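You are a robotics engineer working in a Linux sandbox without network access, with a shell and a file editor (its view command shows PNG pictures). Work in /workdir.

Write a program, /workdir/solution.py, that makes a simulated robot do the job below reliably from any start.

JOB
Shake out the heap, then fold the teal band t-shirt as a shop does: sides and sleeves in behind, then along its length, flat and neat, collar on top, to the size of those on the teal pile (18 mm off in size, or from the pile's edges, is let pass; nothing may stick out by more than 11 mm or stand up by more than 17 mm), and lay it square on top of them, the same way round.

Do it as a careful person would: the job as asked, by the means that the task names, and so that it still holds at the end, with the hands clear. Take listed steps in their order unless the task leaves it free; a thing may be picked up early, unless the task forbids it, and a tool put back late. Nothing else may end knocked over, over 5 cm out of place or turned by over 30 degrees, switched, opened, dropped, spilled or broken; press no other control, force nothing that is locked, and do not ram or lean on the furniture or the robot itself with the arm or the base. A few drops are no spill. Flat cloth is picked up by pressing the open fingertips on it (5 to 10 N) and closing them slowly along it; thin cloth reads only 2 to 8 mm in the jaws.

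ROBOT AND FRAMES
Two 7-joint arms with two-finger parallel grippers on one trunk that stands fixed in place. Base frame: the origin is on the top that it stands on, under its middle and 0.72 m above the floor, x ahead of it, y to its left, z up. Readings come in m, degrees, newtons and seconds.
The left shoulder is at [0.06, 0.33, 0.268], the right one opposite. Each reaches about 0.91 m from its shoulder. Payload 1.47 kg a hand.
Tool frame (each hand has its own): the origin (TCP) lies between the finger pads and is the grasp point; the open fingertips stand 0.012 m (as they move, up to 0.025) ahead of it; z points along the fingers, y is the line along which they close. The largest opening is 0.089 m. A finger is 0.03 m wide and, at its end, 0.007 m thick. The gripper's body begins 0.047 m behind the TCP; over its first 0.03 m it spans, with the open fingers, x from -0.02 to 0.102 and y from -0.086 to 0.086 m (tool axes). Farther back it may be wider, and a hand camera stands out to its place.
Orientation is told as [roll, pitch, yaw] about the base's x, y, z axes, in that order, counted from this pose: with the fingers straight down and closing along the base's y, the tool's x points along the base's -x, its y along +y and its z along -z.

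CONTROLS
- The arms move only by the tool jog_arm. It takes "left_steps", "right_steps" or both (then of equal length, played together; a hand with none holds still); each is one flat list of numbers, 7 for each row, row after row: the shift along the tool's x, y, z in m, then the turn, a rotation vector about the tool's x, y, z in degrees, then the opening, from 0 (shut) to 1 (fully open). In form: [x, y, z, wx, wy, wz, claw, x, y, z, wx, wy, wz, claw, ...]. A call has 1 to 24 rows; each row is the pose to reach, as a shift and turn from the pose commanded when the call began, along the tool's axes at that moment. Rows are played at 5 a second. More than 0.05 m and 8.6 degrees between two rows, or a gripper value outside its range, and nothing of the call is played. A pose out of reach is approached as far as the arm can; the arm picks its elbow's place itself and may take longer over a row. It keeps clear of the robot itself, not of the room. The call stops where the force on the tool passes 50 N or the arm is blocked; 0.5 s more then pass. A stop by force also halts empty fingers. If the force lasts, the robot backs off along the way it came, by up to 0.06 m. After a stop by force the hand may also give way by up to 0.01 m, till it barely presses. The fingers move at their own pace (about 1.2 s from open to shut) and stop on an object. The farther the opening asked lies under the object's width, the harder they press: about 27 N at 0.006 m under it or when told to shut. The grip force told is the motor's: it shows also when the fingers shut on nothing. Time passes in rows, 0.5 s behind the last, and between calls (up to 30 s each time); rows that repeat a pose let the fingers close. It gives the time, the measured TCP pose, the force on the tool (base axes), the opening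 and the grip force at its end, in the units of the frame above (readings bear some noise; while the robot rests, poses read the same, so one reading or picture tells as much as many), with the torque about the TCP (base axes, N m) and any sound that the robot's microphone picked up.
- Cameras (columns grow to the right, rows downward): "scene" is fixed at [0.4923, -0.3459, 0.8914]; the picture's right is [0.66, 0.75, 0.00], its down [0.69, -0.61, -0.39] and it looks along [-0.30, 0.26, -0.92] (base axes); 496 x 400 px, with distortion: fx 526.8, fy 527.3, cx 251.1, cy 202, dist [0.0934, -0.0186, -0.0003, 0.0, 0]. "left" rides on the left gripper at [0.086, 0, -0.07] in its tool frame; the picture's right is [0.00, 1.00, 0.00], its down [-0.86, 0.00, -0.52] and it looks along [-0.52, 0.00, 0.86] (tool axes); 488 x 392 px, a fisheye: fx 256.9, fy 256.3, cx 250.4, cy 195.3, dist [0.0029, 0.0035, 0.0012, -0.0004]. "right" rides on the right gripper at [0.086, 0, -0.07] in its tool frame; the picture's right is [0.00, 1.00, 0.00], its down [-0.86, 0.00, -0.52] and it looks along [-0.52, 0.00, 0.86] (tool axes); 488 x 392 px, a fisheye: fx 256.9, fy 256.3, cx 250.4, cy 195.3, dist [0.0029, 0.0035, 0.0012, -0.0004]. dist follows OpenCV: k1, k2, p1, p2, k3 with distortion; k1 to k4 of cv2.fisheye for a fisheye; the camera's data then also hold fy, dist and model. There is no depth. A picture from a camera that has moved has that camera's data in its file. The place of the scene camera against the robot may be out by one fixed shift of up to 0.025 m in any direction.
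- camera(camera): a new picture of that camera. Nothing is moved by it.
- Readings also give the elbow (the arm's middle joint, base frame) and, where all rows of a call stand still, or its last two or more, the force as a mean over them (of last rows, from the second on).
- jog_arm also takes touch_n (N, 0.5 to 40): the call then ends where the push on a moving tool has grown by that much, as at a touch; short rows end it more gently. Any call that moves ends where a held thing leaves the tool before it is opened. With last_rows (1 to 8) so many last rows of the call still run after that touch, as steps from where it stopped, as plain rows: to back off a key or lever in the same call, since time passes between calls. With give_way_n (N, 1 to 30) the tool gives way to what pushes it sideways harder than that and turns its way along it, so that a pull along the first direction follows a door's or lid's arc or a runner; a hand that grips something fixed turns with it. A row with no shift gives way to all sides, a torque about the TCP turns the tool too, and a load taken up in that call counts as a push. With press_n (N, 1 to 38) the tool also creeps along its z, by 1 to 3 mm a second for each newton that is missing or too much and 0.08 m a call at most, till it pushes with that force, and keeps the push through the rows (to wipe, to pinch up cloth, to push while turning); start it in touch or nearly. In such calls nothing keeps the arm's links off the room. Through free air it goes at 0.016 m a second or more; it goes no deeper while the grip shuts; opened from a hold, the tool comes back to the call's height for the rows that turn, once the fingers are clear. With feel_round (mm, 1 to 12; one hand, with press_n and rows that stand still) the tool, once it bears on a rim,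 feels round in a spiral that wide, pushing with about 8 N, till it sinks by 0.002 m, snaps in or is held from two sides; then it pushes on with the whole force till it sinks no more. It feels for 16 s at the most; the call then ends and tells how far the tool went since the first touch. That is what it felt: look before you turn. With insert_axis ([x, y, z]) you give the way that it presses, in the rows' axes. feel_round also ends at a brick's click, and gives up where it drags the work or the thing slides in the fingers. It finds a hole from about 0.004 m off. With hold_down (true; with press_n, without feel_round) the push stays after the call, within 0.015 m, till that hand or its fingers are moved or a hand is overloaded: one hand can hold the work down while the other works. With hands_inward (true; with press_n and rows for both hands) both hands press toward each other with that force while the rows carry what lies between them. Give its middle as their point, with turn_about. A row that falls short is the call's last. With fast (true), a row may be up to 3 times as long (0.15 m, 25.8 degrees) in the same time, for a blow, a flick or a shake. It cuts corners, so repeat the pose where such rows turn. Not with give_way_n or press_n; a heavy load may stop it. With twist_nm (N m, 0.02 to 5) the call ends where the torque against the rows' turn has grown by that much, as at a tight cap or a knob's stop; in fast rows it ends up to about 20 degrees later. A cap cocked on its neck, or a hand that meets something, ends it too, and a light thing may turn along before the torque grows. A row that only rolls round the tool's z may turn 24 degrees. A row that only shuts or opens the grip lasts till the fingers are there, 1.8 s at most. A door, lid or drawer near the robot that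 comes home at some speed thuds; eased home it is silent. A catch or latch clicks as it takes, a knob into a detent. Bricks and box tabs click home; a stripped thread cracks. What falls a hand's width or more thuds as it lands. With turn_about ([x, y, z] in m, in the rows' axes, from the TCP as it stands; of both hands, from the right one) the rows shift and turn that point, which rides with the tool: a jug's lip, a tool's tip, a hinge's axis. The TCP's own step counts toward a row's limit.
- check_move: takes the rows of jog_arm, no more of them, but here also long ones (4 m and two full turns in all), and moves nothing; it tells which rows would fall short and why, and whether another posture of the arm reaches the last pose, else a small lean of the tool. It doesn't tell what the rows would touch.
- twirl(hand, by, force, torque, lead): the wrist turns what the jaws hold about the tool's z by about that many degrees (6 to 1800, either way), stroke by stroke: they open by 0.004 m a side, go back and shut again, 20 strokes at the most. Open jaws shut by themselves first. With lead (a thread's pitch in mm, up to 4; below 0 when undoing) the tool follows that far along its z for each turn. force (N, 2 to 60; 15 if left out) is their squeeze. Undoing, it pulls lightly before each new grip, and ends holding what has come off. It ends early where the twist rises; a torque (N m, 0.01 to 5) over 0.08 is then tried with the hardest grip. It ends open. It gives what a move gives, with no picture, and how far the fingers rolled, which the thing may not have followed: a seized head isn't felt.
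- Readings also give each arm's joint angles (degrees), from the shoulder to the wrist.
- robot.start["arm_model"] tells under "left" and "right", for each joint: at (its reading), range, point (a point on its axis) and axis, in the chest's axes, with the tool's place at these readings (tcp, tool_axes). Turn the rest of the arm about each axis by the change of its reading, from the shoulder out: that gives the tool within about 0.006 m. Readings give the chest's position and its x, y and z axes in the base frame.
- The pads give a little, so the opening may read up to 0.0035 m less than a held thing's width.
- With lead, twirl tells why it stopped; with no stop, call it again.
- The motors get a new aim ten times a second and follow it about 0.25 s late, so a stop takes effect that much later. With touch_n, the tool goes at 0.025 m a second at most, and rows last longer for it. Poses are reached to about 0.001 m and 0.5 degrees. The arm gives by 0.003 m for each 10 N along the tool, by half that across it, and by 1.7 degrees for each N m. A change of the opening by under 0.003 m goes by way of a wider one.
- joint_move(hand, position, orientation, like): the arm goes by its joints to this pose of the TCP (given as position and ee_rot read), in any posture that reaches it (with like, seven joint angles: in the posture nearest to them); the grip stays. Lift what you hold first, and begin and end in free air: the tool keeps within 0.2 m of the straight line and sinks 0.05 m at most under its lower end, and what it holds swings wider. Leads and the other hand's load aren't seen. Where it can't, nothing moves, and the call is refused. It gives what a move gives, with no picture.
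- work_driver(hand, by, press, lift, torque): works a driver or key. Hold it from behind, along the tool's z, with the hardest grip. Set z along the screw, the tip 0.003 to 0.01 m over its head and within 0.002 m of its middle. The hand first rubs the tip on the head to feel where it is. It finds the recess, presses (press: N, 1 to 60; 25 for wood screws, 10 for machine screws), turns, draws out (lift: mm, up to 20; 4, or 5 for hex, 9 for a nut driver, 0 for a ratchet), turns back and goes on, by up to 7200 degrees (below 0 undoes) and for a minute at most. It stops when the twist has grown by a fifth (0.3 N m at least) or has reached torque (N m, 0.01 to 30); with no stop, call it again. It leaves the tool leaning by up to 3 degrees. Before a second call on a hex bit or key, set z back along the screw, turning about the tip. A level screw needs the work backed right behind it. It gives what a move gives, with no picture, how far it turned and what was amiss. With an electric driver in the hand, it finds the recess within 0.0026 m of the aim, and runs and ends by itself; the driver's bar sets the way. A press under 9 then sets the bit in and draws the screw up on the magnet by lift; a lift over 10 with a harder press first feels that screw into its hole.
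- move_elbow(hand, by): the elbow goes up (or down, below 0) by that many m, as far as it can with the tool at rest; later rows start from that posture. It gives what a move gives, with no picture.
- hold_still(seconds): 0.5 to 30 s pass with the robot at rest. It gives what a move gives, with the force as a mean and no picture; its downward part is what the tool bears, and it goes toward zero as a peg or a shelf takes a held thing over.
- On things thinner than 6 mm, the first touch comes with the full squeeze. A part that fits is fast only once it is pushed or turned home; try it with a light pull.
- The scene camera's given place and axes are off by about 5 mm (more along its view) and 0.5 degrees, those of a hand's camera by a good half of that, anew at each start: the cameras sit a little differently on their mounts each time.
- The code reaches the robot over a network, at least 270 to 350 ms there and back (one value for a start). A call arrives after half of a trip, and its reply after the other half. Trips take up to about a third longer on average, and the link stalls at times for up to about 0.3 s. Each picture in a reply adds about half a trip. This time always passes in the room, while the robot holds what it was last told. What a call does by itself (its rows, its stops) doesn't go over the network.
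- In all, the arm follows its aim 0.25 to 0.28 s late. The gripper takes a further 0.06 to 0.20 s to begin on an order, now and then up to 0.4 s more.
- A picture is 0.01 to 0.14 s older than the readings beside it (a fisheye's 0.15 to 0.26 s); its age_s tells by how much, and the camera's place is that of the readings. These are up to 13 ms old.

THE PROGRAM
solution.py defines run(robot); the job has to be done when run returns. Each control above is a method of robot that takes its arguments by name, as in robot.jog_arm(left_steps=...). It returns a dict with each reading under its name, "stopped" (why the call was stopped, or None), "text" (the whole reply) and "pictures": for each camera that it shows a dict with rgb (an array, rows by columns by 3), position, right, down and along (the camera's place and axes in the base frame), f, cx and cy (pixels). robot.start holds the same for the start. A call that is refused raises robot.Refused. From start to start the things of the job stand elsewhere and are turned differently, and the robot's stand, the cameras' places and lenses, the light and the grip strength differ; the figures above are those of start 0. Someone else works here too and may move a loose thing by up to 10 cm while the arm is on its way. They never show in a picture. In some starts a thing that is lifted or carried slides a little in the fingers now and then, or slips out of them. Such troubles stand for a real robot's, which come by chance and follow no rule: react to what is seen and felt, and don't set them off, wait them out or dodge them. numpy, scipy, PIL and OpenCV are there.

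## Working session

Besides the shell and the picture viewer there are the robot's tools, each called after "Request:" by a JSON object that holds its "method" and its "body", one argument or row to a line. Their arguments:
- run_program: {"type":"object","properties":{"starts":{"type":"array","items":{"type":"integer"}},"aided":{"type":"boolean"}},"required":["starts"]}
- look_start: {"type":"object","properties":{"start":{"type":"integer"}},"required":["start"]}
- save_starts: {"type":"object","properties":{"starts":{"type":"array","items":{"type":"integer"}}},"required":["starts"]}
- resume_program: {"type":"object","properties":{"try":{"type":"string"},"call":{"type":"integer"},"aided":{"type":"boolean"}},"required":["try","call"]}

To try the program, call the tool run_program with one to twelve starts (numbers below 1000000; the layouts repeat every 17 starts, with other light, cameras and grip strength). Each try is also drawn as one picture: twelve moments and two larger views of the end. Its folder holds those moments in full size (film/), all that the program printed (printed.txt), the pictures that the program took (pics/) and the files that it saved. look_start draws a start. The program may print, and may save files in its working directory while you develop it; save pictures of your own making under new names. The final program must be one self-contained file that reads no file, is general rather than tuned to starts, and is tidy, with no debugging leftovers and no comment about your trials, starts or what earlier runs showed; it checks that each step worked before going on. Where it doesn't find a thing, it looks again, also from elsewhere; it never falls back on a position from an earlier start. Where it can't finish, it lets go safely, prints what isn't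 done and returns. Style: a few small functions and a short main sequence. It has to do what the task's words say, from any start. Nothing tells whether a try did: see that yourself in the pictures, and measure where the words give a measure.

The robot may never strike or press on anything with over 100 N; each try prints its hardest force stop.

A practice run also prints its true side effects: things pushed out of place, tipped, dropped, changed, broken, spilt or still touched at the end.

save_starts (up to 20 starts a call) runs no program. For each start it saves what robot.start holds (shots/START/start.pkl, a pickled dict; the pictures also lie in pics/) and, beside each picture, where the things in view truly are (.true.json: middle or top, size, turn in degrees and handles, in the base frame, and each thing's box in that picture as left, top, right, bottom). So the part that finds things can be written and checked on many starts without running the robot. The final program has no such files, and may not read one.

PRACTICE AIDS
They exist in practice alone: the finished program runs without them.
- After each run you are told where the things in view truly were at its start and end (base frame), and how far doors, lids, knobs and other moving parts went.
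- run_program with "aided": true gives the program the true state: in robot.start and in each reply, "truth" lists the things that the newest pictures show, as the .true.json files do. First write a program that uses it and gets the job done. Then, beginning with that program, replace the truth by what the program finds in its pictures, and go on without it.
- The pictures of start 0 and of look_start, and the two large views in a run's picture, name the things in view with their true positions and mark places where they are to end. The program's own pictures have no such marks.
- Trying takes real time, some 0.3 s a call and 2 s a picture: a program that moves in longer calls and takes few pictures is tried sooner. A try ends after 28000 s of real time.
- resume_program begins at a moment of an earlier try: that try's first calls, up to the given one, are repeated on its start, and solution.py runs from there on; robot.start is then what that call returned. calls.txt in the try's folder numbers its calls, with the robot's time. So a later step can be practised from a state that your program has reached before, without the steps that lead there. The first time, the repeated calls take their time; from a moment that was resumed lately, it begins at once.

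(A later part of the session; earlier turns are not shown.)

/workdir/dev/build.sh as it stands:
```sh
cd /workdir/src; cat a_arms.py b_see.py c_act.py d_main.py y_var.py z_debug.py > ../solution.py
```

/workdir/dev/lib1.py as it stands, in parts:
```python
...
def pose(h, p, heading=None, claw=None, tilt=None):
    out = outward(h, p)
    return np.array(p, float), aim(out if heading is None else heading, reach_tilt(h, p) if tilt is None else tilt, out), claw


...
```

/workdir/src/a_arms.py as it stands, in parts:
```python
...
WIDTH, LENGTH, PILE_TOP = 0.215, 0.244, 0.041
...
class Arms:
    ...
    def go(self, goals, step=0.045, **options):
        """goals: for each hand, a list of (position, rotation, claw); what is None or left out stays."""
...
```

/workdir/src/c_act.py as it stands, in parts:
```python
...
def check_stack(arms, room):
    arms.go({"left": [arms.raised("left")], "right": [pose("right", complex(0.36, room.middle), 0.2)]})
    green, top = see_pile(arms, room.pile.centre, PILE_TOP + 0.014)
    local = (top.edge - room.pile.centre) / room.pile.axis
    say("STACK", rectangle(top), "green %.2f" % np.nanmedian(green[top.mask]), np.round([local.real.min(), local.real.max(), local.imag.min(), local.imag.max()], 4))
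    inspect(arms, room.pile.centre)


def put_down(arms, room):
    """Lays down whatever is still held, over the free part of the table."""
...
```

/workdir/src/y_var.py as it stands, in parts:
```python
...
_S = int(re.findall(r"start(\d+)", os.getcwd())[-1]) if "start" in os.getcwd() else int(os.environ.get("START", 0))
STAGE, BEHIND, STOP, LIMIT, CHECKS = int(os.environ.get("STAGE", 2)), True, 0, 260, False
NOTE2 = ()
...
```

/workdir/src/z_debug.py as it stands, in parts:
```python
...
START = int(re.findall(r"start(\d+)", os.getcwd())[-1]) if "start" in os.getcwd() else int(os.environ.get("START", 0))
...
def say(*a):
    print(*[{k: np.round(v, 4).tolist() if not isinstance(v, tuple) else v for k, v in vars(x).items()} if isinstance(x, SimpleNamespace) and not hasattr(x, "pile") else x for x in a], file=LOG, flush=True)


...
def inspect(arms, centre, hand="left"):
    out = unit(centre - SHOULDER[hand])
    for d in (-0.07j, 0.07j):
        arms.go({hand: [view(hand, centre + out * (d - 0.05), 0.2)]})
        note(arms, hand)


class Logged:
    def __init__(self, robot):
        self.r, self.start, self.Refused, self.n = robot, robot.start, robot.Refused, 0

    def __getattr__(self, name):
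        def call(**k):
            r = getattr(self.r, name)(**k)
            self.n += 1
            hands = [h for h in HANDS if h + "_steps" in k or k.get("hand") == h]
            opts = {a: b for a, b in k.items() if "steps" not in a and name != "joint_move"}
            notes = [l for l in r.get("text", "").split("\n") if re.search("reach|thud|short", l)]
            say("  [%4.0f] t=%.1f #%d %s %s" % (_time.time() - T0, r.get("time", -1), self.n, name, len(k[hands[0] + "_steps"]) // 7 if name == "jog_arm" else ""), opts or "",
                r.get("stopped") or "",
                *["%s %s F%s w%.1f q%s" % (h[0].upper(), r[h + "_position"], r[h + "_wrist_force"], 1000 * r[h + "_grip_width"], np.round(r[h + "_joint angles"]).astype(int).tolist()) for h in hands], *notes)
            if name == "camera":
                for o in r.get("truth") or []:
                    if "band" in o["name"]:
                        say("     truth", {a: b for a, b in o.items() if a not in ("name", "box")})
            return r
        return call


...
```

```bash
cd /workdir; sed -i 's/"STAGE", 2)), True, 0, 260, False/"STAGE", 0)), False, 0, 250, False/' src/y_var.py
python - <<'E'
s=open('/workdir/src/c_act.py').read()
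s=s.replace('''    inspect(arms, room.pile.centre)
''','''    inspect(arms, room.pile.centre)
    pat(arms, room.pile)
    inspect(arms, room.pile.centre)
''')
open('/workdir/src/c_act.py','w').write(s)
s=open('/workdir/src/z_debug.py').read()
s=s.replace('class Logged','''def pat(arms, pile):
    at = lambda p, z, claw: pose("left", pile.centre + pile.axis * p, PILE_TOP + z, pile.axis, claw=claw)
    say("PAT", START % 2)
    if START % 2:
        for p in (0.088 + 0.07j, 0.088 - 0.07j):
            arms.go({"left": [at(p, 0.06, 0.45), at(p, 0.011, 0.45), at(p, 0.011, 0.45), at(p, 0.06, 0.45)]}, step=0.025)
    else:
        for p in (0.09 + 0.07j, 0.09 - 0.07j):
            arms.go({"left": [at(p, 0.06, 0.2), at(p, 0.013, 0.2), at(p, 0.013, 0.5), at(p, 0.013, 0.5), at(p, 0.06, 0.5)]}, step=0.025)


class Logged''')
open('/workdir/src/z_debug.py','w').write(s)
E
sh dev/build.sh; python dev/dry.py 9 | tail -4
```

```text
PILE call 58 t 149
STACK call 67 t 177
PAT call 69 t 180
time 189.85
```

```bash
cd /workdir; ls; ls runs | tail -5; wc -l src/*.py; cat dev/build.sh; nproc; free -g
```

```text
dev
pics
runs
shots
solution.py
src
start0
view
017_start1
018_start1
019_start1
020_start1
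021_start1
  132 src/a_arms.py
  177 src/b_see.py
  348 src/c_act.py
   63 src/d_main.py
   20 src/y_var.py
   74 src/z_debug.py
   21 src/zz_exp.py
  835 total
cd /workdir/src; cat a_arms.py b_see.py c_act.py d_main.py y_var.py z_debug.py > ../solution.py
2
               total        used        free      shared  buff/cache   available
Mem:               3           0           3           0           0           3
Swap:              0           0           0
```

```bash
cd /workdir; cat src/a_arms.py src/b_see.py
```

```text
"""Shake out a heaped t-shirt, fold it as a shop does and lay it on the pile.

Points and directions on the table are complex numbers: x + iy in the base frame.
"""
from itertools import combinations, product
from types import SimpleNamespace

import cv2
import numpy as np
from scipy import ndimage
from scipy.spatial.transform import Rotation as Rot

HANDS = ("left", "right")
SIDE = {"left": 1, "right": -1}
SHOULDER = {hand: 0.06 + 0.33j * SIDE[hand] for hand in HANDS}
UP = np.array([0.0, 0.0, 1.0])
TIP = 0.0245                      # the nearly shut fingertips, ahead of the TCP
WIDTH, LENGTH, PILE_TOP = 0.215, 0.244, 0.041
FOLD = 0.111


class Setback(Exception):
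    """A step did not work; the shirt has to be put down and looked at again."""


# ---------------------------------------------------------------- moving

def unit(z):
    return z / abs(z)


def xyz(p, z=0.0):
    return np.array([p.real, p.imag, z])


def upright(heading):
    """The tool with its fingers straight down and its camera toward heading."""
    return Rot.from_euler("xz", [np.pi, np.angle(heading)])


def pose(hand, p, z, heading=None, lean=0j, claw=None):
    """The fingertips at p and height z. They lean by lean (degrees), and to or from the shoulder as the reach asks."""
    out = unit(p - SHOULDER[hand])
    tilts = lean + np.array(sorted(range(-35, 66), key=abs)) * out
    turns = Rot.from_rotvec(xyz(-1j) * tilts.real[:, None] + xyz(1) * tilts.imag[:, None], degrees=True)
    wrist = xyz(p - SHOULDER[hand], z - 0.268) + turns.apply((0.247 + TIP) * UP - 0.076 * xyz(out))
    far = np.linalg.norm(wrist, axis=1)
    turn = turns[int(np.max([far - 0.62, 0.17 - far, 0.11 - wrist @ xyz(out), 0 * far], axis=0).argmin())]
    twist = 0 if heading is None else np.clip(np.angle(heading / out), -2.5, 2.5)
    return xyz(p, z) + TIP * turn.apply(UP), turn * upright(out * np.exp(1j * twist)), claw


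class Arms:
    """Keeps the commanded poses and turns goals in the base frame into rows."""

    def __init__(self, robot):
        self.robot, self.now = robot, dict(robot.start)
        self.pos, self.rot, self.claw = {}, {}, {}
        for hand in HANDS:
            self.sync(hand)
            self.claw[hand] = 0.0 if self.now[hand + "_grasp_force"] > 5 else 1.0

    def sync(self, hand):
        push = self.now[hand + "_wrist_force"][2]
        self.pos[hand] = np.array(self.now[hand + "_position"]) - UP * 0.0003 * push * (push > 2)
        self.rot[hand] = Rot.from_euler("xyz", self.now[hand + "_ee_rot"], degrees=True) * upright(-1)

    def tips(self, hand):
        return self.pos[hand] + self.rot[hand].apply(TIP * UP)

    def at(self, hand):
        return complex(*self.tips(hand)[:2])

    def heading(self, hand):
        return unit(complex(*self.rot[hand].apply([1, 0, 0])[:2]))

    def raised(self, hand, z=0.27):
        return pose(hand, self.at(hand), z, self.heading(hand)) if self.tips(hand)[2] < z else ()

    def holds(self, hand):
        return self.claw[hand] == 0 and self.now[hand + "_grip_width"] > 0.001

    def play(self, rows, **options):
        """rows: for each hand, a (position, rotation, claw) for each row."""
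        for first in range(0, len(next(iter(rows.values()))), 24):
            part = {hand: poses[first:first + 24] for hand, poses in rows.items()}
            steps = {}
            for hand, poses in part.items():
                back = self.rot[hand].inv()
                steps[hand + "_steps"] = [float(v) for p, r, claw in poses for v in
                                          (*back.apply(p - self.pos[hand]), *(back * r).as_rotvec(degrees=True), claw)]
            self.now.update(self.robot.jog_arm(**steps, **options))
            stopped = self.now["stopped"]
            for hand, poses in part.items():
                self.pos[hand], self.rot[hand], self.claw[hand] = poses[-1]
                short = np.linalg.norm(self.pos[hand] - self.now[hand + "_position"])
                if stopped or "press_n" in options or short > 0.008:
                    self.sync(hand)
                if short > 0.03 and not options:
                    stopped = stopped or f"the {hand} hand fell short"
            if stopped and "touch_n" in options and "as was asked" in stopped:
                return
            if stopped:
                raise Setback(stopped)

    def go(self, goals, step=0.045, **options):
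        """goals: for each hand, a list of (position, rotation, claw); what is None or left out stays."""
        rows = {hand: [(self.pos[hand], self.rot[hand], self.claw[hand])] for hand in goals}
        for k in range(max(map(len, goals.values()))):
            legs = {}
            for hand, way in goals.items():
                old = rows[hand][-1]
                goal = (*(way[k] if k < len(way) else ()), None, None, None)
                p, r, claw = (o if g is None else g for g, o in zip(goal, old))
                legs[hand] = old, p - old[0], (old[1].inv() * r).as_rotvec(), claw
            n = max(int(np.ceil(max(np.linalg.norm(shift) / step, np.linalg.norm(spin) / 0.145, 1)))
                    for _, shift, spin, _ in legs.values())
            for hand, (old, shift, spin, claw) in legs.items():
                rows[hand] += [(old[0] + shift * t, old[1] * Rot.from_rotvec(spin * t), claw) for t in np.arange(1, n + 1) / n]
        self.play({hand: poses[1:] for hand, poses in rows.items()}, **options)

    def swing(self, hand, goal):
        """Goes by the joints, into the posture that leaves the wrist free to turn both ways."""
        azimuth = np.angle(complex(*goal[0][:2]) - SHOULDER[hand], deg=True)
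        self.now.update(self.robot.joint_move(
            hand=hand, position=goal[0].tolist(), like=[float(-SIDE[hand] * azimuth), 0, 0, 90, 0, 70, 0],
            orientation=(goal[1] * upright(-1).inv()).as_euler("xyz", degrees=True).tolist()))
        self.sync(hand)

    def picture(self, camera):
        return self.robot.camera(camera=camera)["pictures"][camera]


# ---------------------------------------------------------------- seeing

CELL, CORNER = 0.002, 0.85 + 0.65j
GRID = CORNER - CELL * (np.arange(450)[:, None] + 1j * np.arange(660))

# The flat shirt, from the middle of its neck: real toward the hem, imaginary across.
NECK, SLEEVE, HEM = 0.055j, 0.118 + 0.27j, 0.48 + 0.174j
TOP_EDGE = np.array([0.018 - 0.094j, 0.008 - 0.07j, -NECK, 0.011 - 0.03j, 0.015, 0.011 + 0.03j, NECK,
                     0.008 + 0.07j, 0.045 + 0.165j, SLEEVE, 0.19 + 0.226j])
HEM_CORNER = np.array([HEM - 0.12, HEM, HEM - 0.12j])


def from_above(pic, z):
    """The fisheye picture laid on GRID at height z."""
    rays = np.dstack([GRID.real, GRID.imag, np.full(GRID.shape, z)]) - pic["position"]
    x, y, depth = (rays @ pic[axis] for axis in ("right", "down", "along"))
    r = np.hypot(x, y) + 1e-12
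    t = np.arctan2(r, depth)
    scale = t * np.polyval([*pic["dist"][3::-1], 1], t * t) / r
    return cv2.remap(pic["rgb"], (x * scale * pic["f"] + pic["cx"]).astype("f4"),
                     (y * scale * pic["fy"] + pic["cy"]).astype("f4"), cv2.INTER_LINEAR)


def greenness(pic, z):
    """Green against red, counted from the table's: about 0.56 on the shirt, 0.8 on the pile; nan where unseen."""
    rgb = from_above(pic, z)
    red, green, _ = np.moveaxis(np.log(cv2.GaussianBlur(rgb, (0, 0), 0.7) + 4.0), -1, 0)
    seen = ndimage.binary_erosion(rgb.any(axis=2), iterations=2)
    near = seen & (abs(GRID.real - 0.33) < 0.18) & (abs(GRID.imag) < 0.4)
    bright = near & (red >= np.percentile(red[near], 75))
    return np.where(seen, green - red - np.median((green - red)[bright]), np.nan)


def largest(mask):
    labels, count = ndimage.label(mask)
    return labels == 1 + np.bincount(labels.ravel(), minlength=2)[1:].argmax() if count else mask


def hull(mask):
    filled = np.zeros(mask.shape, "u1")
    if mask.any():
        cv2.fillConvexPoly(filled, cv2.convexHull(cv2.findNonZero(mask.astype("u1"))), 1)
    return filled > 0


def pile_patch(green):
    return hull(largest(ndimage.binary_opening(green > 0.7, iterations=3)))


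def inside(mask, p):
    cell = (CORNER - np.asarray(p)) / CELL
    return mask[np.clip(np.rint(cell.real).astype(int), 0, mask.shape[0] - 1),
                np.clip(np.rint(cell.imag).astype(int), 0, mask.shape[1] - 1)]


def resample(line):
    way = np.r_[0, np.cumsum(abs(np.diff(line)))]
    return np.interp(np.arange(0, way[-1], 0.004), way, line)


def outline(mask):
    """The edge of the mask, clockwise."""
    col, row = max(cv2.findContours(mask.astype("u1"), cv2.RETR_EXTERNAL, cv2.CHAIN_APPROX_NONE)[0], key=len)[:, 0].T
    edge = ndimage.gaussian_filter1d(GRID[row, col], 1.5, mode="wrap")
    if (edge.conj() * np.roll(edge, -1)).imag.sum() > 0:
        edge = edge[::-1]
    return resample(np.r_[edge, edge[0]])


def cloth(green, within, folded=False):
    """The largest teal thing: its mask, outline, area, and the places where its print shows."""
    teal = within & (green > 0.2) & ndimage.binary_dilation(green > 0.35, iterations=2)
    mask = ndimage.binary_closing(teal, iterations=2) | teal
    mask = largest(ndimage.binary_opening(ndimage.binary_fill_holes(mask), iterations=1))
    if folded:
        mask = hull(mask)
    if mask.sum() * CELL ** 2 < 0.005:
        return None
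    ink = ndimage.binary_erosion(mask, iterations=4) & ~teal
    return SimpleNamespace(mask=mask, edge=outline(mask), area=mask.sum() * CELL ** 2, ink=GRID[ink],
                           face_up=ink.sum() * CELL ** 2 > 0.0008)


def rectangle(thing, long_side=None):
    """The rectangle round a thing: centre, axis (toward its print's side), length and width."""
    axes = np.exp(1j * np.radians(np.arange(0, 90, 0.5)))
    local = thing.edge[None] / axes[:, None]
    axis = axes[(np.ptp(local.real, axis=1) * np.ptp(local.imag, axis=1)).argmin()]
    toward = thing.ink.mean() - thing.edge.mean() if long_side is None else long_side
    axis = max(axis * 1j ** np.arange(4), key=lambda a: (toward / a).real)
    local = thing.edge / axis
    (near, far), (right, left) = np.percentile(local.real, [3, 95]), np.percentile(local.imag, [7, 93])
    return SimpleNamespace(centre=axis * complex(near + far, right + left) / 2, axis=axis, length=far - near, width=left - right)


def match(edge, pattern):
    """Lays the pattern on the edge from each of its points: misfit, origin and axis of each."""
    pattern = resample(pattern)
    runs = edge[(np.arange(len(edge))[:, None] + np.arange(len(pattern))) % len(edge)]
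    middles, shape = runs.mean(axis=1), pattern - pattern.mean()
    axes = unit((runs - middles[:, None]) @ shape.conj())
    misfit = np.sqrt((abs(runs - middles[:, None] - axes[:, None] * shape) ** 2).mean(axis=1))
    return misfit, middles - axes * pattern.mean(), axes


def find_side(shirt, held):
    """The neck, sleeve and hem corner of one side; not of the side toward held, if it can be helped."""
    sides = []
    for sign, (pattern, doubt) in product((1, -1), ((TOP_EDGE, 0), (TOP_EDGE[:-2], 0.008))):
        def mirror(p):
            return p if sign > 0 else np.conj(p)
        top, necks, top_axes = match(shirt.edge[::sign], mirror(pattern))
        low, origins, low_axes = match(shirt.edge[::sign], mirror(HEM_CORNER))
        hems = origins + low_axes * mirror(HEM)
        gap = abs(hems - (necks + top_axes * mirror(HEM))[:, None])
        body = mirror((np.linspace(0.08, 0.3, 5)[:, None] + 1j * np.linspace(0, 0.14, 4)).ravel())
        bare = 1 - inside(shirt.mask, necks[:, None] + top_axes[:, None] * body).mean(axis=1)
        cost = (top + 0.02 * bare)[:, None] + 0.25 * low + 0.04 * gap + 0.004 * abs(np.angle(low_axes / top_axes[:, None]))
        i, j = np.unravel_index(cost.argmin(), cost.shape)
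        least, around = cost[i, j] + doubt, np.arange(-8, 9)
        top, necks, top_axes = match(shirt.edge[::sign], mirror(TOP_EDGE[:-2]))
        i, j = (min((k + around // part) % len(low), key=misfit.__getitem__) for k, misfit, part in ((i, top, 2), (j, low, 1)))
        axis = unit((hems[j] - necks[i]) / mirror(HEM))
        sides.append(SimpleNamespace(
            cost=least, neck=necks[i], top_axis=top_axes[i], hem=hems[j], low_axis=low_axes[j], sign=sign,
            axis=axis, out=axis * 1j * sign, top=top[i], low=low[j], gap=abs(abs(hems[j] - necks[i]) - abs(HEM))))
    return min(sides, key=lambda s: s.cost + 0.004 * (s.out * np.conj(held)).real)


def first_crease(shirt, side):
    """The line of the other side's fold, if that lies straight and where it belongs: a point and its direction."""
    local = (shirt.edge - side.neck) / side.axis
    along, across = local.real, local.imag * side.sign
    part = (across < -0.06) & (along > 0.07) & (along < HEM.real - 0.035)
    if part.sum() < 60:
        return None
    line = np.polyfit(along[part], across[part], 1)
    ends = np.polyval(line, [0.04, HEM.real]) + WIDTH / 2
    beyond = np.polyval(line, along) - across
    side.report = (ends, beyond.max(), -beyond[part].min())
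    if abs(ends).max() > 0.016 or beyond.max() > 0.012 or beyond[part].min() < -0.012:
        return None
    return side.neck + side.out * line[1], unit(side.axis + side.out * line[0])


def entry(shirt, p, way, depth):
    """The point that lies depth inside the cloth's edge, on the line through p along way."""
    line = p + way * np.arange(-0.06, 0.1, 0.001)
    return line[inside(shirt.mask, line).argmax()] + way * depth


def hold_spot(shirt, p, across, room):
    """The place over the table nearest to p where both fingertips, closing along across, stand on cloth."""
    places = GRID[shirt.mask & (GRID.real < room.far - 0.02) & (GRID.imag > room.right + 0.04)]
    if not len(places):
        raise Setback("the shirt lies out of reach")
    tips = across * np.array([0.026 + 0.006j, 0.026 - 0.006j, -0.026 + 0.006j, -0.026 - 0.006j, 0.012j, -0.012j])
    off = (~inside(shirt.mask, places[:, None] + tips)).sum(axis=1)
    return places[(abs(places - p) + 0.012 * off).argmin()]


def corner_pair(shirt, last, rng):
    """Two corners of the outline with the cloth on one side of them, other than the last two held."""
    edge, places = outline(hull(shirt.mask)), GRID[shirt.mask][::10]
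    turn = -np.angle((np.roll(edge, -10) - edge) / (edge - np.roll(edge, 10)))
    peaks = np.flatnonzero((turn == ndimage.maximum_filter1d(turn, 21, mode="wrap")) & (turn > 0.7))
    best, top = None, -np.inf
    for i, j in combinations(peaks, 2):
        p, q = edge[i], edge[j]
        share = (((places - p) / (q - p)).imag > 0).mean()
        again = all(min(abs(p - old), abs(q - old)) < 0.1 for old in last)
        score = min(turn[i], 1.7) + min(turn[j], 1.7) - 6 * min(share, 1 - share) - 3 * again + 0.3 * rng.random()
        if 0.28 < abs(p - q) < 0.57 and score > top:
            best, top = (p, q), score
    return best
```

```bash
cd /workdir; cat src/c_act.py
```

```text
# ---------------------------------------------------------------- looking

def view(hand, p, z=0.48):
    return pose(hand, p, z, lean=14 * unit(p - SHOULDER[hand]), claw=1.0)


def park(hand):
    return view(hand, 0.3 + 0.33j if hand == "left" else 0.3 - 0.5j, 0.4)


def see_pile(arms, near, z, beside=False):
    """The left hand looks straight down on near: the greenness, and the teal thing that lies there."""
    arms.go({"left": [view("left", near - 0.055 * unit(near - SHOULDER["left"]), 0.4)]})
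    green = greenness(arms.picture("left"), z)
    patch = pile_patch(green) if z < PILE_TOP else abs(GRID - near) < 0.16
    return green, cloth(green, patch | ndimage.binary_dilation(patch, iterations=20) & ~np.array(beside), folded=True)


def find_pile(arms, near, beside=False):
    """The pile's rectangle, seen from right above it. beside: the cells that the shirt covers."""
    for _ in range(3):
        _, pile = see_pile(arms, near, PILE_TOP - 0.01, beside)
        if pile is None or not pile.face_up:
            break
        box = rectangle(pile)
        if abs(box.centre - near) < 0.03:
            return box
        near = box.centre
    raise Setback("the pile is not in sight")


def survey(arms):
    """Where the table ends, where the pile lies, and the middle of the free part between them."""
    arms.swing("right", view("right", 0.36 - 0.3j, 0.43))
    arms.swing("left", view("left", 0.36 + 0.25j, 0.4))
    green = greenness(arms.picture("right"), 0.0)
    table = ndimage.binary_opening(ndimage.median_filter(np.nan_to_num(green, nan=-1) > -0.06, 5), iterations=3)
    steps = np.arange(0, 0.55, CELL)
    far, right = (np.median([steps[inside(table, p + way * steps).argmin()] for p in starts])
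                  for way, starts in ((1, 0.3 - 1j * np.linspace(0, 0.33, 12)), (-1j, np.linspace(0.2, 0.5, 12) - 0.1j)))
    pile = find_pile(arms, 0.5 + 0.28j)
    left = (pile.centre + pile.axis * (np.array([-1, 1]) * LENGTH - 1j * WIDTH) / 2).imag.min()
    return SimpleNamespace(far=0.3 + far, right=-0.1 - right, pile=pile, middle=max(left - 0.275, -0.1 - right + 0.27))


def find_shirt(arms, room, hand, z=0.004, folded=False):
    green = greenness(arms.picture(hand), z)
    table = (GRID.real < room.far + 0.03) & (GRID.imag > room.right - 0.03)
    return cloth(green, table & ~ndimage.binary_dilation(pile_patch(green), iterations=6), folded)


def look(arms, room, z=0.004, over=None):
    """Lifts the hands clear and finds the shirt with the right hand's camera, else with the left's."""
    for hand, other in (HANDS[::-1], HANDS):
        goals = {hand: view(hand, complex(0.37, room.middle + 0.06 * SIDE[hand])), other: park(other)}
        if over is not None:
            goals[hand] = view(hand, over - 0.06 * unit(over - SHOULDER[hand]), 0.33)
        arms.go({h: [arms.raised(h), goal] for h, goal in goals.items()})
        shirt = find_shirt(arms, room, hand, z, folded=over is not None)
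        if shirt:
            return shirt
    raise Setback("the shirt is not in sight")


# ---------------------------------------------------------------- handling cloth

def check(arms, hands):
    if not all(arms.holds(hand) for hand in hands):
        raise Setback("a hand holds no cloth")


def pinch(arms, spots, thick=0.006, force=7):
    """Presses the open fingertips on the cloth and shuts them. spots: for each hand, a place and a heading."""
    goals = {}
    for hand, (p, heading) in spots.items():
        at, rot, _ = pose(hand, p, thick, heading)
        at += UP * (abs(rot.as_matrix()[2, :2]) @ [0.015, 0.024])
        apart = p - np.mean([spot[0] for spot in spots.values()])
        wide = 0.4 * apart if abs(apart) < 0.14 else 0j
        goals[hand] = [pose(hand, p + wide, z, heading, claw=0.45) for z in (0.27, 0.1)] + [(at + 0.012 * UP, rot), (at,)]
    for claw in (0.45, 0.65):
        arms.go(goals)
        arms.play({hand: [(arms.pos[hand], arms.rot[hand], c) for c in (claw, claw, 0.0)] for hand in goals}, press_n=force)
        goals = {hand: [(*way[-2], 0.65), way[-1]] for hand, way in goals.items() if not arms.holds(hand)}
        if not goals:
            return
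    raise Setback("the fingers took no cloth")


def let_go(arms, hands, claw=0.4):
    """Opens the fingers and draws them back along themselves."""
    arms.go({hand: [(None, None, claw), (arms.pos[hand] + arms.rot[hand].apply([0, 0, -0.04]),)] for hand in hands})


def shake(arms, hands, stroke):
    arms.play({hand: [(arms.pos[hand] - np.array(stroke) * k, arms.rot[hand], 0.0) for k in (1, 0, 1, 0)] for hand in hands}, fast=True)
    check(arms, hands)


class Pair:
    """Both hands on the cloth, their jaws across the line between them; line points from the right to the left."""

    def __init__(self, arms, twists=(-1, 1)):
        self.arms, self.twist = arms, dict(zip(HANDS, twists))
        left, right = (arms.at(hand) for hand in HANDS)
        self.half, self.line = np.linalg.norm(arms.tips("left") - arms.tips("right")) / 2, unit(left - right)
        self.centre, self.z = (left + right) / 2, max(arms.tips(hand)[2] for hand in HANDS)

    @classmethod
    def take(cls, arms, left, right, twists=(-1, 1), **how):
        pinch(arms, {hand: (p, twist * unit(left - right)) for hand, p, twist in zip(HANDS, (left, right), twists)}, **how)
        return cls(arms, twists)

    def carry(self, *stations, step=0.045):
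        """stations: (centre, height, line) each."""
        goals = {hand: [] for hand in HANDS}
        for centre, z, line in stations:
            turn = np.angle(line / self.line)
            n = int(max(np.hypot(abs(centre - self.centre) + abs(turn) * self.half, z - self.z) / step, abs(turn) / 0.13)) + 1
            for t, hand in product(np.arange(1, n + 1) / n, HANDS):
                now = self.line * np.exp(1j * turn * t)
                goals[hand].append(pose(hand, self.centre + (centre - self.centre) * t + SIDE[hand] * self.half * now,
                                        self.z + (z - self.z) * t, self.twist[hand] * now))
            self.centre, self.z, self.line = centre, z, line
        self.arms.go(goals, step=0.0495)
        check(self.arms, HANDS)

    def stretch(self, most):
        """Draws the hands apart till the cloth is taut."""
        arms = self.arms
        arms.go({hand: [(arms.pos[hand] + xyz(SIDE[hand] * most * self.line),)] for hand in HANDS}, step=0.01, touch_n=2.5)
        self.half = abs(arms.at("left") - arms.at("right")) / 2 - 0.011
        self.carry((self.centre, self.z, self.line))


def left_and_right(p, q):
    """Shares two places out to the hands; on the right of the table the left hand takes the farther."""
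    leftward = 1j + 2 * max(-(p + q).imag / 2, 0)
    return (p, q) if ((p - q) / leftward).real > 0 else (q, p)


def spread(pair, room, hang, line=1j, slack=0.08):
    """Lifts the shirt, shakes it and lays it down, drawing it toward the robot."""
    pair.carry((pair.centre, pair.z + 0.1, pair.line), (0.45 + 1j * room.middle, hang + 0.1, 1j))
    pair.stretch(slack)
    shake(pair.arms, HANDS, [0.1, 0, 0.06])
    pair.half = min(pair.half, 0.245)
    y = max(room.middle, room.right + 0.045 + pair.half)
    end = complex(np.clip(room.far - 0.38, 0.23, 0.26), y) + pair.half * line.real
    start = complex(0.66, y + 0.02 * (line != 1j))
    pair.carry((start, hang + 0.03, line))
    note(pair.arms, "scene")
    pair.carry((start, hang, line), (end, 0.012, line))
    let_go(pair.arms, HANDS)


def trail(arms, room, hand, hang):
    """Lets the shirt hang from one hand, shakes it and draws it out along the table, toward that hand's side."""
    other, side = HANDS[hand == "left"], SIDE[hand]
    middle, run = complex(0.38, room.middle), min(hang, 0.41)
    heading = 1j if hand == "right" else None
    arms.go({hand: [(arms.pos[hand] + 0.1 * UP,), pose(hand, middle, hang + 0.1, heading)], other: [park(other)]})
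    shake(arms, [hand], [0, 0, 0.13])
    way = [(0, 0.08), (0, 0.025), (0.5, 0.025), (1, 0.025)]
    arms.go({hand: [pose(hand, middle + 1j * side * (run * t - 0.2), hang + up - run * t, heading) for t, up in way]})
    check(arms, [hand])


def pinch_end(arms, room, hand, shirt, tip=None):
    """Pinches the shirt at tip, or else at that end which lies on the hand's side."""
    if shirt is None:
        raise Setback("the shirt's end is not in sight")
    if tip is None:
        tip = shirt.edge[(shirt.edge.imag * SIDE[hand]).argmax()]
    inward = unit(GRID[shirt.mask & (abs(GRID - tip) < 0.06)].mean() - tip)
    spot = hold_spot(shirt, tip, 1j * inward, room)
    if hand == "left" and abs(spot - arms.at("right")) < 0.27:
        raise Setback("the shirt hangs too short")
    pinch(arms, {hand: (spot, max(inward, -inward, key=lambda h: (h / (0.5 - 1j * SIDE[hand])).real))}, thick=0.012)


def grab_heap(arms, room):
    """Shuts the left hand on the top of the heap, lower each time that it finds nothing."""
    shirt = look(arms, room, 0.03)
    top = GRID[shirt.mask][ndimage.distance_transform_edt(shirt.mask)[shirt.mask].argmax()]
    arms.go({"right": [park("right")], "left": [pose("left", top, 0.25, claw=0.5)]})
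    for z in (0.06, 0.035) if shirt.area < 0.05 else ():
        arms.go({"left": [pose("left", top, z, claw=0.5), (None, None, 0.0)]})
        if arms.holds("left"):
            return
        arms.go({"left": [(None, None, 0.5)]})
    pinch(arms, {"left": (top, None)}, thick=0.02)


def draw_out(arms, room, shirt, tip=None):
    """Hangs the shirt from one end, takes the end that hung lowest as well, and spreads it between them."""
    pinch_end(arms, room, "right", shirt, tip)
    trail(arms, room, "right", 0.56)
    arms.go({"left": [view("left", complex(0.35, room.middle + 0.17), 0.34)]})
    pinch_end(arms, room, "left", find_shirt(arms, room, "left"))
    spread(Pair(arms), room, 0.335, slack=0.13)


def shake_out(arms, room):
    grab_heap(arms, room)
    trail(arms, room, "left", 0.34)
    let_go(arms, ["left"])
    draw_out(arms, room, look(arms, room))


def lay_by_corners(arms, room, shirt, corners):
    spots = (hold_spot(shirt, p, 1j * unit(corners[0] - corners[1]), room) for p in corners)
    spread(Pair.take(arms, *left_and_right(*spots), thick=0.008), room, 0.425)


def lay_by_side(arms, room, shirt, side):
    """Takes the shirt by the fold line of one side; if it lay front up, that side so comes to hang behind."""
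    top_out, low_out = side.top_axis * 1j * side.sign, side.low_axis * 1j * side.sign
    shoulder = entry(shirt, side.neck + 0.025 * side.top_axis + FOLD * top_out, side.top_axis, 0.02)
    if side.low < 0.008:
        hem = entry(shirt, side.hem - (HEM.imag - FOLD) * low_out, -side.low_axis, 0.018)
    else:
        hem = hold_spot(shirt, side.hem + 0.03 * (side.axis + side.out), side.out, room)
    pair = Pair.take(arms, hem, hold_spot(shirt, shoulder, side.out, room), thick=0.008)
    spread(pair, room, 0.355, 1j * np.exp(0.14j))


def fold_over(arms, moves, rise, height, **how):
    """Pinches an edge and carries it over in an arc. moves: for each hand, start, end, heading and the lean at the end."""
    pinch(arms, {hand: (start, heading) for hand, (start, _, heading, _) in moves.items()}, **how)
    n = int(max(abs(end - start) for start, end, *_ in moves.values()) / 0.025) + 1
    arms.go({hand: [pose(hand, start + (end - start) * (1 - np.cos(np.pi * t)) / 2,
                         0.004 + height * t + rise * abs(end - start) / 2 * np.sin(np.pi * t), heading, lean * t * unit(start - end))
                    for t in np.arange(1, n + 1) / n] for hand, (start, end, heading, lean) in moves.items()}, step=0.0495)
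    check(arms, HANDS)
    note(arms, *NOTE2)
    brush_off(arms, {hand: IRON[hand] * unit(end - start) for hand, (start, end, *_) in moves.items()})


def brush_off(arms, strokes):
    """Opens the fingers and brushes the edge that they held down flat as they rise."""
    line = unit(arms.at("left") - arms.at("right"))
    arms.go({hand: [(None, None, 0.4), (arms.pos[hand] + xyz(stroke, 0.012),), (arms.pos[hand] + xyz(stroke, 0.03),),
                    (arms.pos[hand] + xyz(stroke + 0.02 * SIDE[hand] * line, 0.06),)] for hand, stroke in strokes.items()}, step=0.025)


def fold_second_side(arms, room, shirt, side, crease):
    """Folds the open side of the shirt, which lies front down, over its back."""
    start, along = crease
    out = along * 1j * side.sign
    sleeve = side.neck + side.top_axis * complex(S_SLEEVE.real, S_SLEEVE.imag * side.sign)
    moves = {}
    for hand, near in (("left", side.hem - 0.02 * along), ("right", sleeve)):
        spot = entry(shirt, near, -out, S_DEPTH[hand])
        spot -= out * max(spot.real - room.far + 0.02, 0)
        beyond = ((spot - start) / out).real - STRIP_WIDTH
        moves[hand] = spot, spot - out * (2 * beyond - SIDE_ROLL[hand]), -SIDE[hand] * along, S_LEAN
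    fold_over(arms, moves, 0.7, 0.008)


def neat_box(thing, axis, length, what):
    """The rectangle round the folded shirt, if that fills it and has the right size."""
    box = rectangle(thing, axis)
    local = (thing.edge - box.centre) / box.axis
    beyond = max(abs(local.imag).max() - box.width / 2, abs(local.real).max() - box.length / 2 - 0.004)
    say(what.upper(), box, "beyond %.4f fill %.3f" % (beyond, thing.area / box.length / box.width))
    widths(thing)
    if CHECKS and (abs(box.length - length) > 0.02 or abs(box.width - WIDTH) > 0.018 or beyond > 0.011 or thing.area < 0.92 * box.length * box.width):
        raise Setback(f"the {what} is not neat")
    return box


def end_spots(strip, box, way, inset, depth):
    """The places that lie depth inside one end of the strip and inset inside its two edges, the far one first."""
    inward, end = -way * box.axis, box.centre + way * box.axis * box.length / 2
    outs = sorted((1j * box.axis, -1j * box.axis), key=lambda out: -out.real)
    return [entry(strip, entry(strip, end + 0.05 * inward + out * box.width / 2, -out, inset) - 0.04 * inward, inward, depth) for out in outs]


def fold_length(arms, room, axis):
    """Rolls the collar's half over the hem's, low enough to keep the sleeves in; returns where the packet lies."""
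    strip = look(arms, room, 0.007)
    box = neat_box(strip, axis, HEM.real, "strip")
    starts = end_spots(strip, box, -1, L_INSET, L_DEPTH)
    back = ((np.mean(starts) - box.centre) / box.axis).real + box.length / 2
    shift = np.mean(end_spots(strip, box, 1, L_INSET, back + L_SHORT)) - np.mean(starts)
    moves = {hand: (p, p + shift, -1j * box.axis, L_LEAN[hand]) for hand, p in zip(HANDS, starts)}
    fold_over(arms, moves, L_RISE, 0.016, thick=0.012, force=8)
    return box.centre + box.axis * box.length / 4


def clamp(arms, spots):
    """Takes the edge of a stack: the outer finger stays on the table while the inner one draws all layers against it."""
    def stage(hand, gap):
        edge, inward, heading = spots[hand]
        lean = np.arcsin(C_STACK / (gap + 0.007))
        middle = edge + inward * (C_BITE - (C_GAP - gap) * C_SHARE - gap / 2)
        return pose(hand, middle, C_Z + (gap / 2 + 0.007) * np.sin(lean), heading, np.degrees(lean) * inward)[:2]
    ways = {}
    for hand, (edge, inward, heading) in spots.items():
        at, rot = stage(hand, C_GAP)
        ways[hand] = [pose(hand, edge - 0.03 * inward, 0.25, heading, 8 * inward, C_GAP / 0.089), (at + 0.03 * UP, rot), (at + 0.008 * UP,), (at,)]
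    arms.go(ways)
    arms.play({hand: [(*stage(hand, gap), gap / 0.089) for gap in np.linspace(C_GAP, 0.014, 8)] + [(*stage(hand, 0.014), 0.0)] * 2 for hand in spots})
    check(arms, spots)


def lay_on_pile(arms, room, near, axis):
    """Takes the folded shirt by its sides, near the collar, and draws it on to the pile."""
    shirt = look(arms, room, 0.016, near)
    packet = neat_box(shirt, -axis, LENGTH, "packet")
    pile = room.pile = find_pile(arms, room.pile.centre, ndimage.binary_dilation(shirt.mask, iterations=5))
    say("PILE", pile)
    across, line = packet.axis * 1j, pile.axis * 1j
    hold = packet.axis * (PACKET_IN - packet.length / 2)
    clamp(arms, {hand: (packet.centre + hold + SIDE[hand] * across * packet.width / 2, -SIDE[hand] * across, SIDE[hand] * packet.axis)
                 for hand in HANDS})
    pair = Pair(arms, (-1j, 1j))
    pair.carry((pair.centre + 0.04 * packet.axis, 0.1, pair.line), step=0.035)
    note(arms, "right")
    start, end = pile.centre + pile.axis * (LENGTH / 2 - 0.02), pile.centre + hold * pile.axis / packet.axis
    pair.carry((pair.centre + 0.09 * packet.axis, 0.26, pair.line), (start, 0.26, line), step=0.035)
    pair.carry((start, PILE_TOP + 0.17, line), (end, PILE_TOP + 0.014, line), step=0.025)
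    brush_off(arms, {hand: 0.012 * SIDE[hand] * line for hand in HANDS})


def check_stack(arms, room):
    arms.go({"left": [arms.raised("left")], "right": [pose("right", complex(0.36, room.middle), 0.2)]})
    green, top = see_pile(arms, room.pile.centre, PILE_TOP + 0.014)
    local = (top.edge - room.pile.centre) / room.pile.axis
    say("STACK", rectangle(top), "green %.2f" % np.nanmedian(green[top.mask]), np.round([local.real.min(), local.real.max(), local.imag.min(), local.imag.max()], 4))
    inspect(arms, room.pile.centre)
    pat(arms, room.pile)
    inspect(arms, room.pile.centre)


def put_down(arms, room):
    """Lays down whatever is still held, over the free part of the table."""
    held = [hand for hand in HANDS if arms.holds(hand)]
    if held and arms.pos[held[0]][2] > 0.08:
        hand = held[0]
        other = HANDS[hand == "left"]
        let_go(arms, [other])
        end = complex(0.36, room.middle + 0.15 * SIDE[hand])
        arms.go({other: [arms.raised(other), park(other)]})
        arms.go({hand: [(arms.pos[hand] + 0.1 * UP,), pose(hand, end - 0.3j * SIDE[hand], 0.43), pose(hand, end, 0.04)]})
    let_go(arms, HANDS)
```

```bash
cd /workdir; cat src/d_main.py src/y_var.py src/z_debug.py
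```

```text
# ---------------------------------------------------------------- the job

def fold_sides(arms, room, rng, limit, behind=False):
    """Works on the shirt till it lies front down with both sides on its back; returns the way from collar to hem."""
    held, last, misses = -1, [], 0
    while arms.now["time"] < limit:
        try:
            shirt = look(arms, room)
            side = find_side(shirt, held) if shirt.area > 0.06 and misses < 2 else None
            flat = side and not shirt.face_up and side.top < 0.004 and side.low < 0.005 and side.gap < 0.02
            crease = flat and behind and first_crease(shirt, side)
            corners = shirt.area > 0.058 and misses < 2 and corner_pair(shirt, last, rng)
            show(shirt, side, corners)
            behind = False
            if crease:
                say("FOLD")
                fold_second_side(arms, room, shirt, side, crease)
                return crease[1]
            if side and side.cost < 0.0175 and left_and_right(side.hem, side.neck + FOLD * side.out)[0] == side.hem:
                say("SIDE")
                lay_by_side(arms, room, shirt, side)
                behind = shirt.face_up
            elif side and side.cost < 0.0175:
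                say("TURN")
                draw_out(arms, room, shirt, side.neck + 0.045 * side.top_axis + 0.165j * side.sign * side.top_axis)
            elif corners:
                say("CORNERS")
                lay_by_corners(arms, room, shirt, corners)
            else:
                say("SHAKE")
                shake_out(arms, room)
            last, misses = [arms.at(hand) for hand in HANDS], 0
        except Setback as why:
            say("SETBACK", why)
            misses += 1
            put_down(arms, room)


def run(robot):
    arms = Arms(robot)
    room = survey(arms) if not STAGE else dev_room()
    say("ROOM", room)
    axis, near = 1j, complex(0.32, room.middle + 0.13)
    try:
        if STAGE <= 1:
            axis = fold_sides(arms, room, np.random.default_rng(0), LIMIT, BEHIND)
        if axis is None:
            return
        if STOP == 2:
            neat_box(look(arms, room, 0.007), axis, 0.48, "strip")
            return inspect(arms, complex(0.34, room.middle - 0.1), "right")
        if STAGE <= 2:
            near = fold_length(arms, room, axis)
        if STOP == 3:
            neat_box(look(arms, room, 0.016, near), axis, LENGTH, "packet")
            return inspect(arms, near, "right")
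        lay_on_pile(arms, room, near, axis)
        check_stack(arms, room)
    except Setback as why:
        say("SETBACK", why)
        let_go(arms, HANDS)


import os, re
_S = int(re.findall(r"start(\d+)", os.getcwd())[-1]) if "start" in os.getcwd() else int(os.environ.get("START", 0))
STAGE, BEHIND, STOP, LIMIT, CHECKS = int(os.environ.get("STAGE", 0)), False, 0, 250, False
NOTE2 = ()
IRON = {"left": 0.012, "right": 0.012}
STRIP_WIDTH, SIDE_ROLL = 0.21, {"left": 0.024, "right": 0.029}
S_SLEEVE, S_DEPTH, S_LEAN = 0.127 + 0.262j, {"left": 0.008, "right": 0.005}, 25
L_INSET, L_DEPTH, L_SHORT, L_LEAN, L_RISE = 0.02, 0.006, 0.028, {"left": 25, "right": 5}, 0.28
PACKET_IN = 0.06
C_STACK, C_BITE, C_GAP, C_SHARE, C_Z = 0.006, 0.036, 0.054, 0.4, -0.0015
_LAY = {0:(.54,-.43,.367+.267j,93),1:(.645,-.37,.412+.301j,95),2:(.595,-.43,.372+.262j,76),4:(.6,-.53,.358+.209j,105),5:(.64,-.38,.417+.356j,111),7:(.69,-.43,.455+.29j,80),8:(.64,-.37,.441+.349j,82),9:(.74,-.37,.54+.341j,106),10:(.74,-.42,.544+.263j,107),12:(.605,-.43,.345+.251j,99),13:(.74,-.37,.541+.345j,107),14:(.74,-.37,.557+.3j,97),15:(.74,-.38,.536+.32j,111),16:(.545,-.48,.319+.206j,75)}


def dev_room():
    far, right, c, yaw = _LAY[_S % 17]
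    pile = SimpleNamespace(centre=c, axis=np.exp(1j * np.radians(yaw - 90)))
    left = (pile.centre + pile.axis * (np.array([-1, 1]) * LENGTH - 1j * WIDTH) / 2).imag.min()
    return SimpleNamespace(far=far, right=right, pile=pile, middle=max(left - 0.275, right + 0.27))

# ---- development only
import os, re, time as _time
LOG = open("log.txt", "a") if "runs" in os.getcwd() else None
START = int(re.findall(r"start(\d+)", os.getcwd())[-1]) if "start" in os.getcwd() else int(os.environ.get("START", 0))
T0, LASTPIC, NSHOW = _time.time(), [None], [0]
np.set_printoptions(precision=4, suppress=True)


def say(*a):
    print(*[{k: np.round(v, 4).tolist() if not isinstance(v, tuple) else v for k, v in vars(x).items()} if isinstance(x, SimpleNamespace) and not hasattr(x, "pile") else x for x in a], file=LOG, flush=True)


def note(arms, *cams):
    for c in cams:
        arms.robot.camera(camera=c)


def show(shirt, side, corners):
    say("SEEN area %.3f up %s" % (shirt.area, shirt.face_up), side, corners)


def widths(strip):
    box = rectangle(strip, 1j)
    local = (strip.edge - box.centre) / box.axis
    say("  widths", [round(1000 * np.ptp(local.imag[abs(local.real - u * box.length) < 0.01])) for u in np.linspace(-0.42, 0.45, 7)])


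def inspect(arms, centre, hand="left"):
    out = unit(centre - SHOULDER[hand])
    for d in (-0.07j, 0.07j):
        arms.go({hand: [view(hand, centre + out * (d - 0.05), 0.2)]})
        note(arms, hand)


def pat(arms, pile):
    at = lambda p, z, claw: pose("left", pile.centre + pile.axis * p, PILE_TOP + z, pile.axis, claw=claw)
    say("PAT", START % 2)
    if START % 2:
        for p in (0.088 + 0.07j, 0.088 - 0.07j):
            arms.go({"left": [at(p, 0.06, 0.45), at(p, 0.011, 0.45), at(p, 0.011, 0.45), at(p, 0.06, 0.45)]}, step=0.025)
    else:
        for p in (0.09 + 0.07j, 0.09 - 0.07j):
            arms.go({"left": [at(p, 0.06, 0.2), at(p, 0.013, 0.2), at(p, 0.013, 0.5), at(p, 0.013, 0.5), at(p, 0.06, 0.5)]}, step=0.025)


class Logged:
    def __init__(self, robot):
        self.r, self.start, self.Refused, self.n = robot, robot.start, robot.Refused, 0

    def __getattr__(self, name):
        def call(**k):
            r = getattr(self.r, name)(**k)
            self.n += 1
            hands = [h for h in HANDS if h + "_steps" in k or k.get("hand") == h]
            opts = {a: b for a, b in k.items() if "steps" not in a and name != "joint_move"}
            notes = [l for l in r.get("text", "").split("\n") if re.search("reach|thud|short", l)]
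            say("  [%4.0f] t=%.1f #%d %s %s" % (_time.time() - T0, r.get("time", -1), self.n, name, len(k[hands[0] + "_steps"]) // 7 if name == "jog_arm" else ""), opts or "",
                r.get("stopped") or "",
                *["%s %s F%s w%.1f q%s" % (h[0].upper(), r[h + "_position"], r[h + "_wrist_force"], 1000 * r[h + "_grip_width"], np.round(r[h + "_joint angles"]).astype(int).tolist()) for h in hands], *notes)
            if name == "camera":
                for o in r.get("truth") or []:
                    if "band" in o["name"]:
                        say("     truth", {a: b for a, b in o.items() if a not in ("name", "box")})
            return r
        return call


_run = run


def run(robot):
    _run(Logged(robot))
```

```bash
cd /workdir; sh dev/build.sh; python -c "import ast;ast.parse(open('solution.py').read())"; START=34 timeout 300 python dev/dry.py 0 2>&1 | tail -5
```

```text
  widths call 57 t 146
PILE call 58 t 147
STACK call 66 t 172
PAT call 68 t 175
time 185.59999999999997
```

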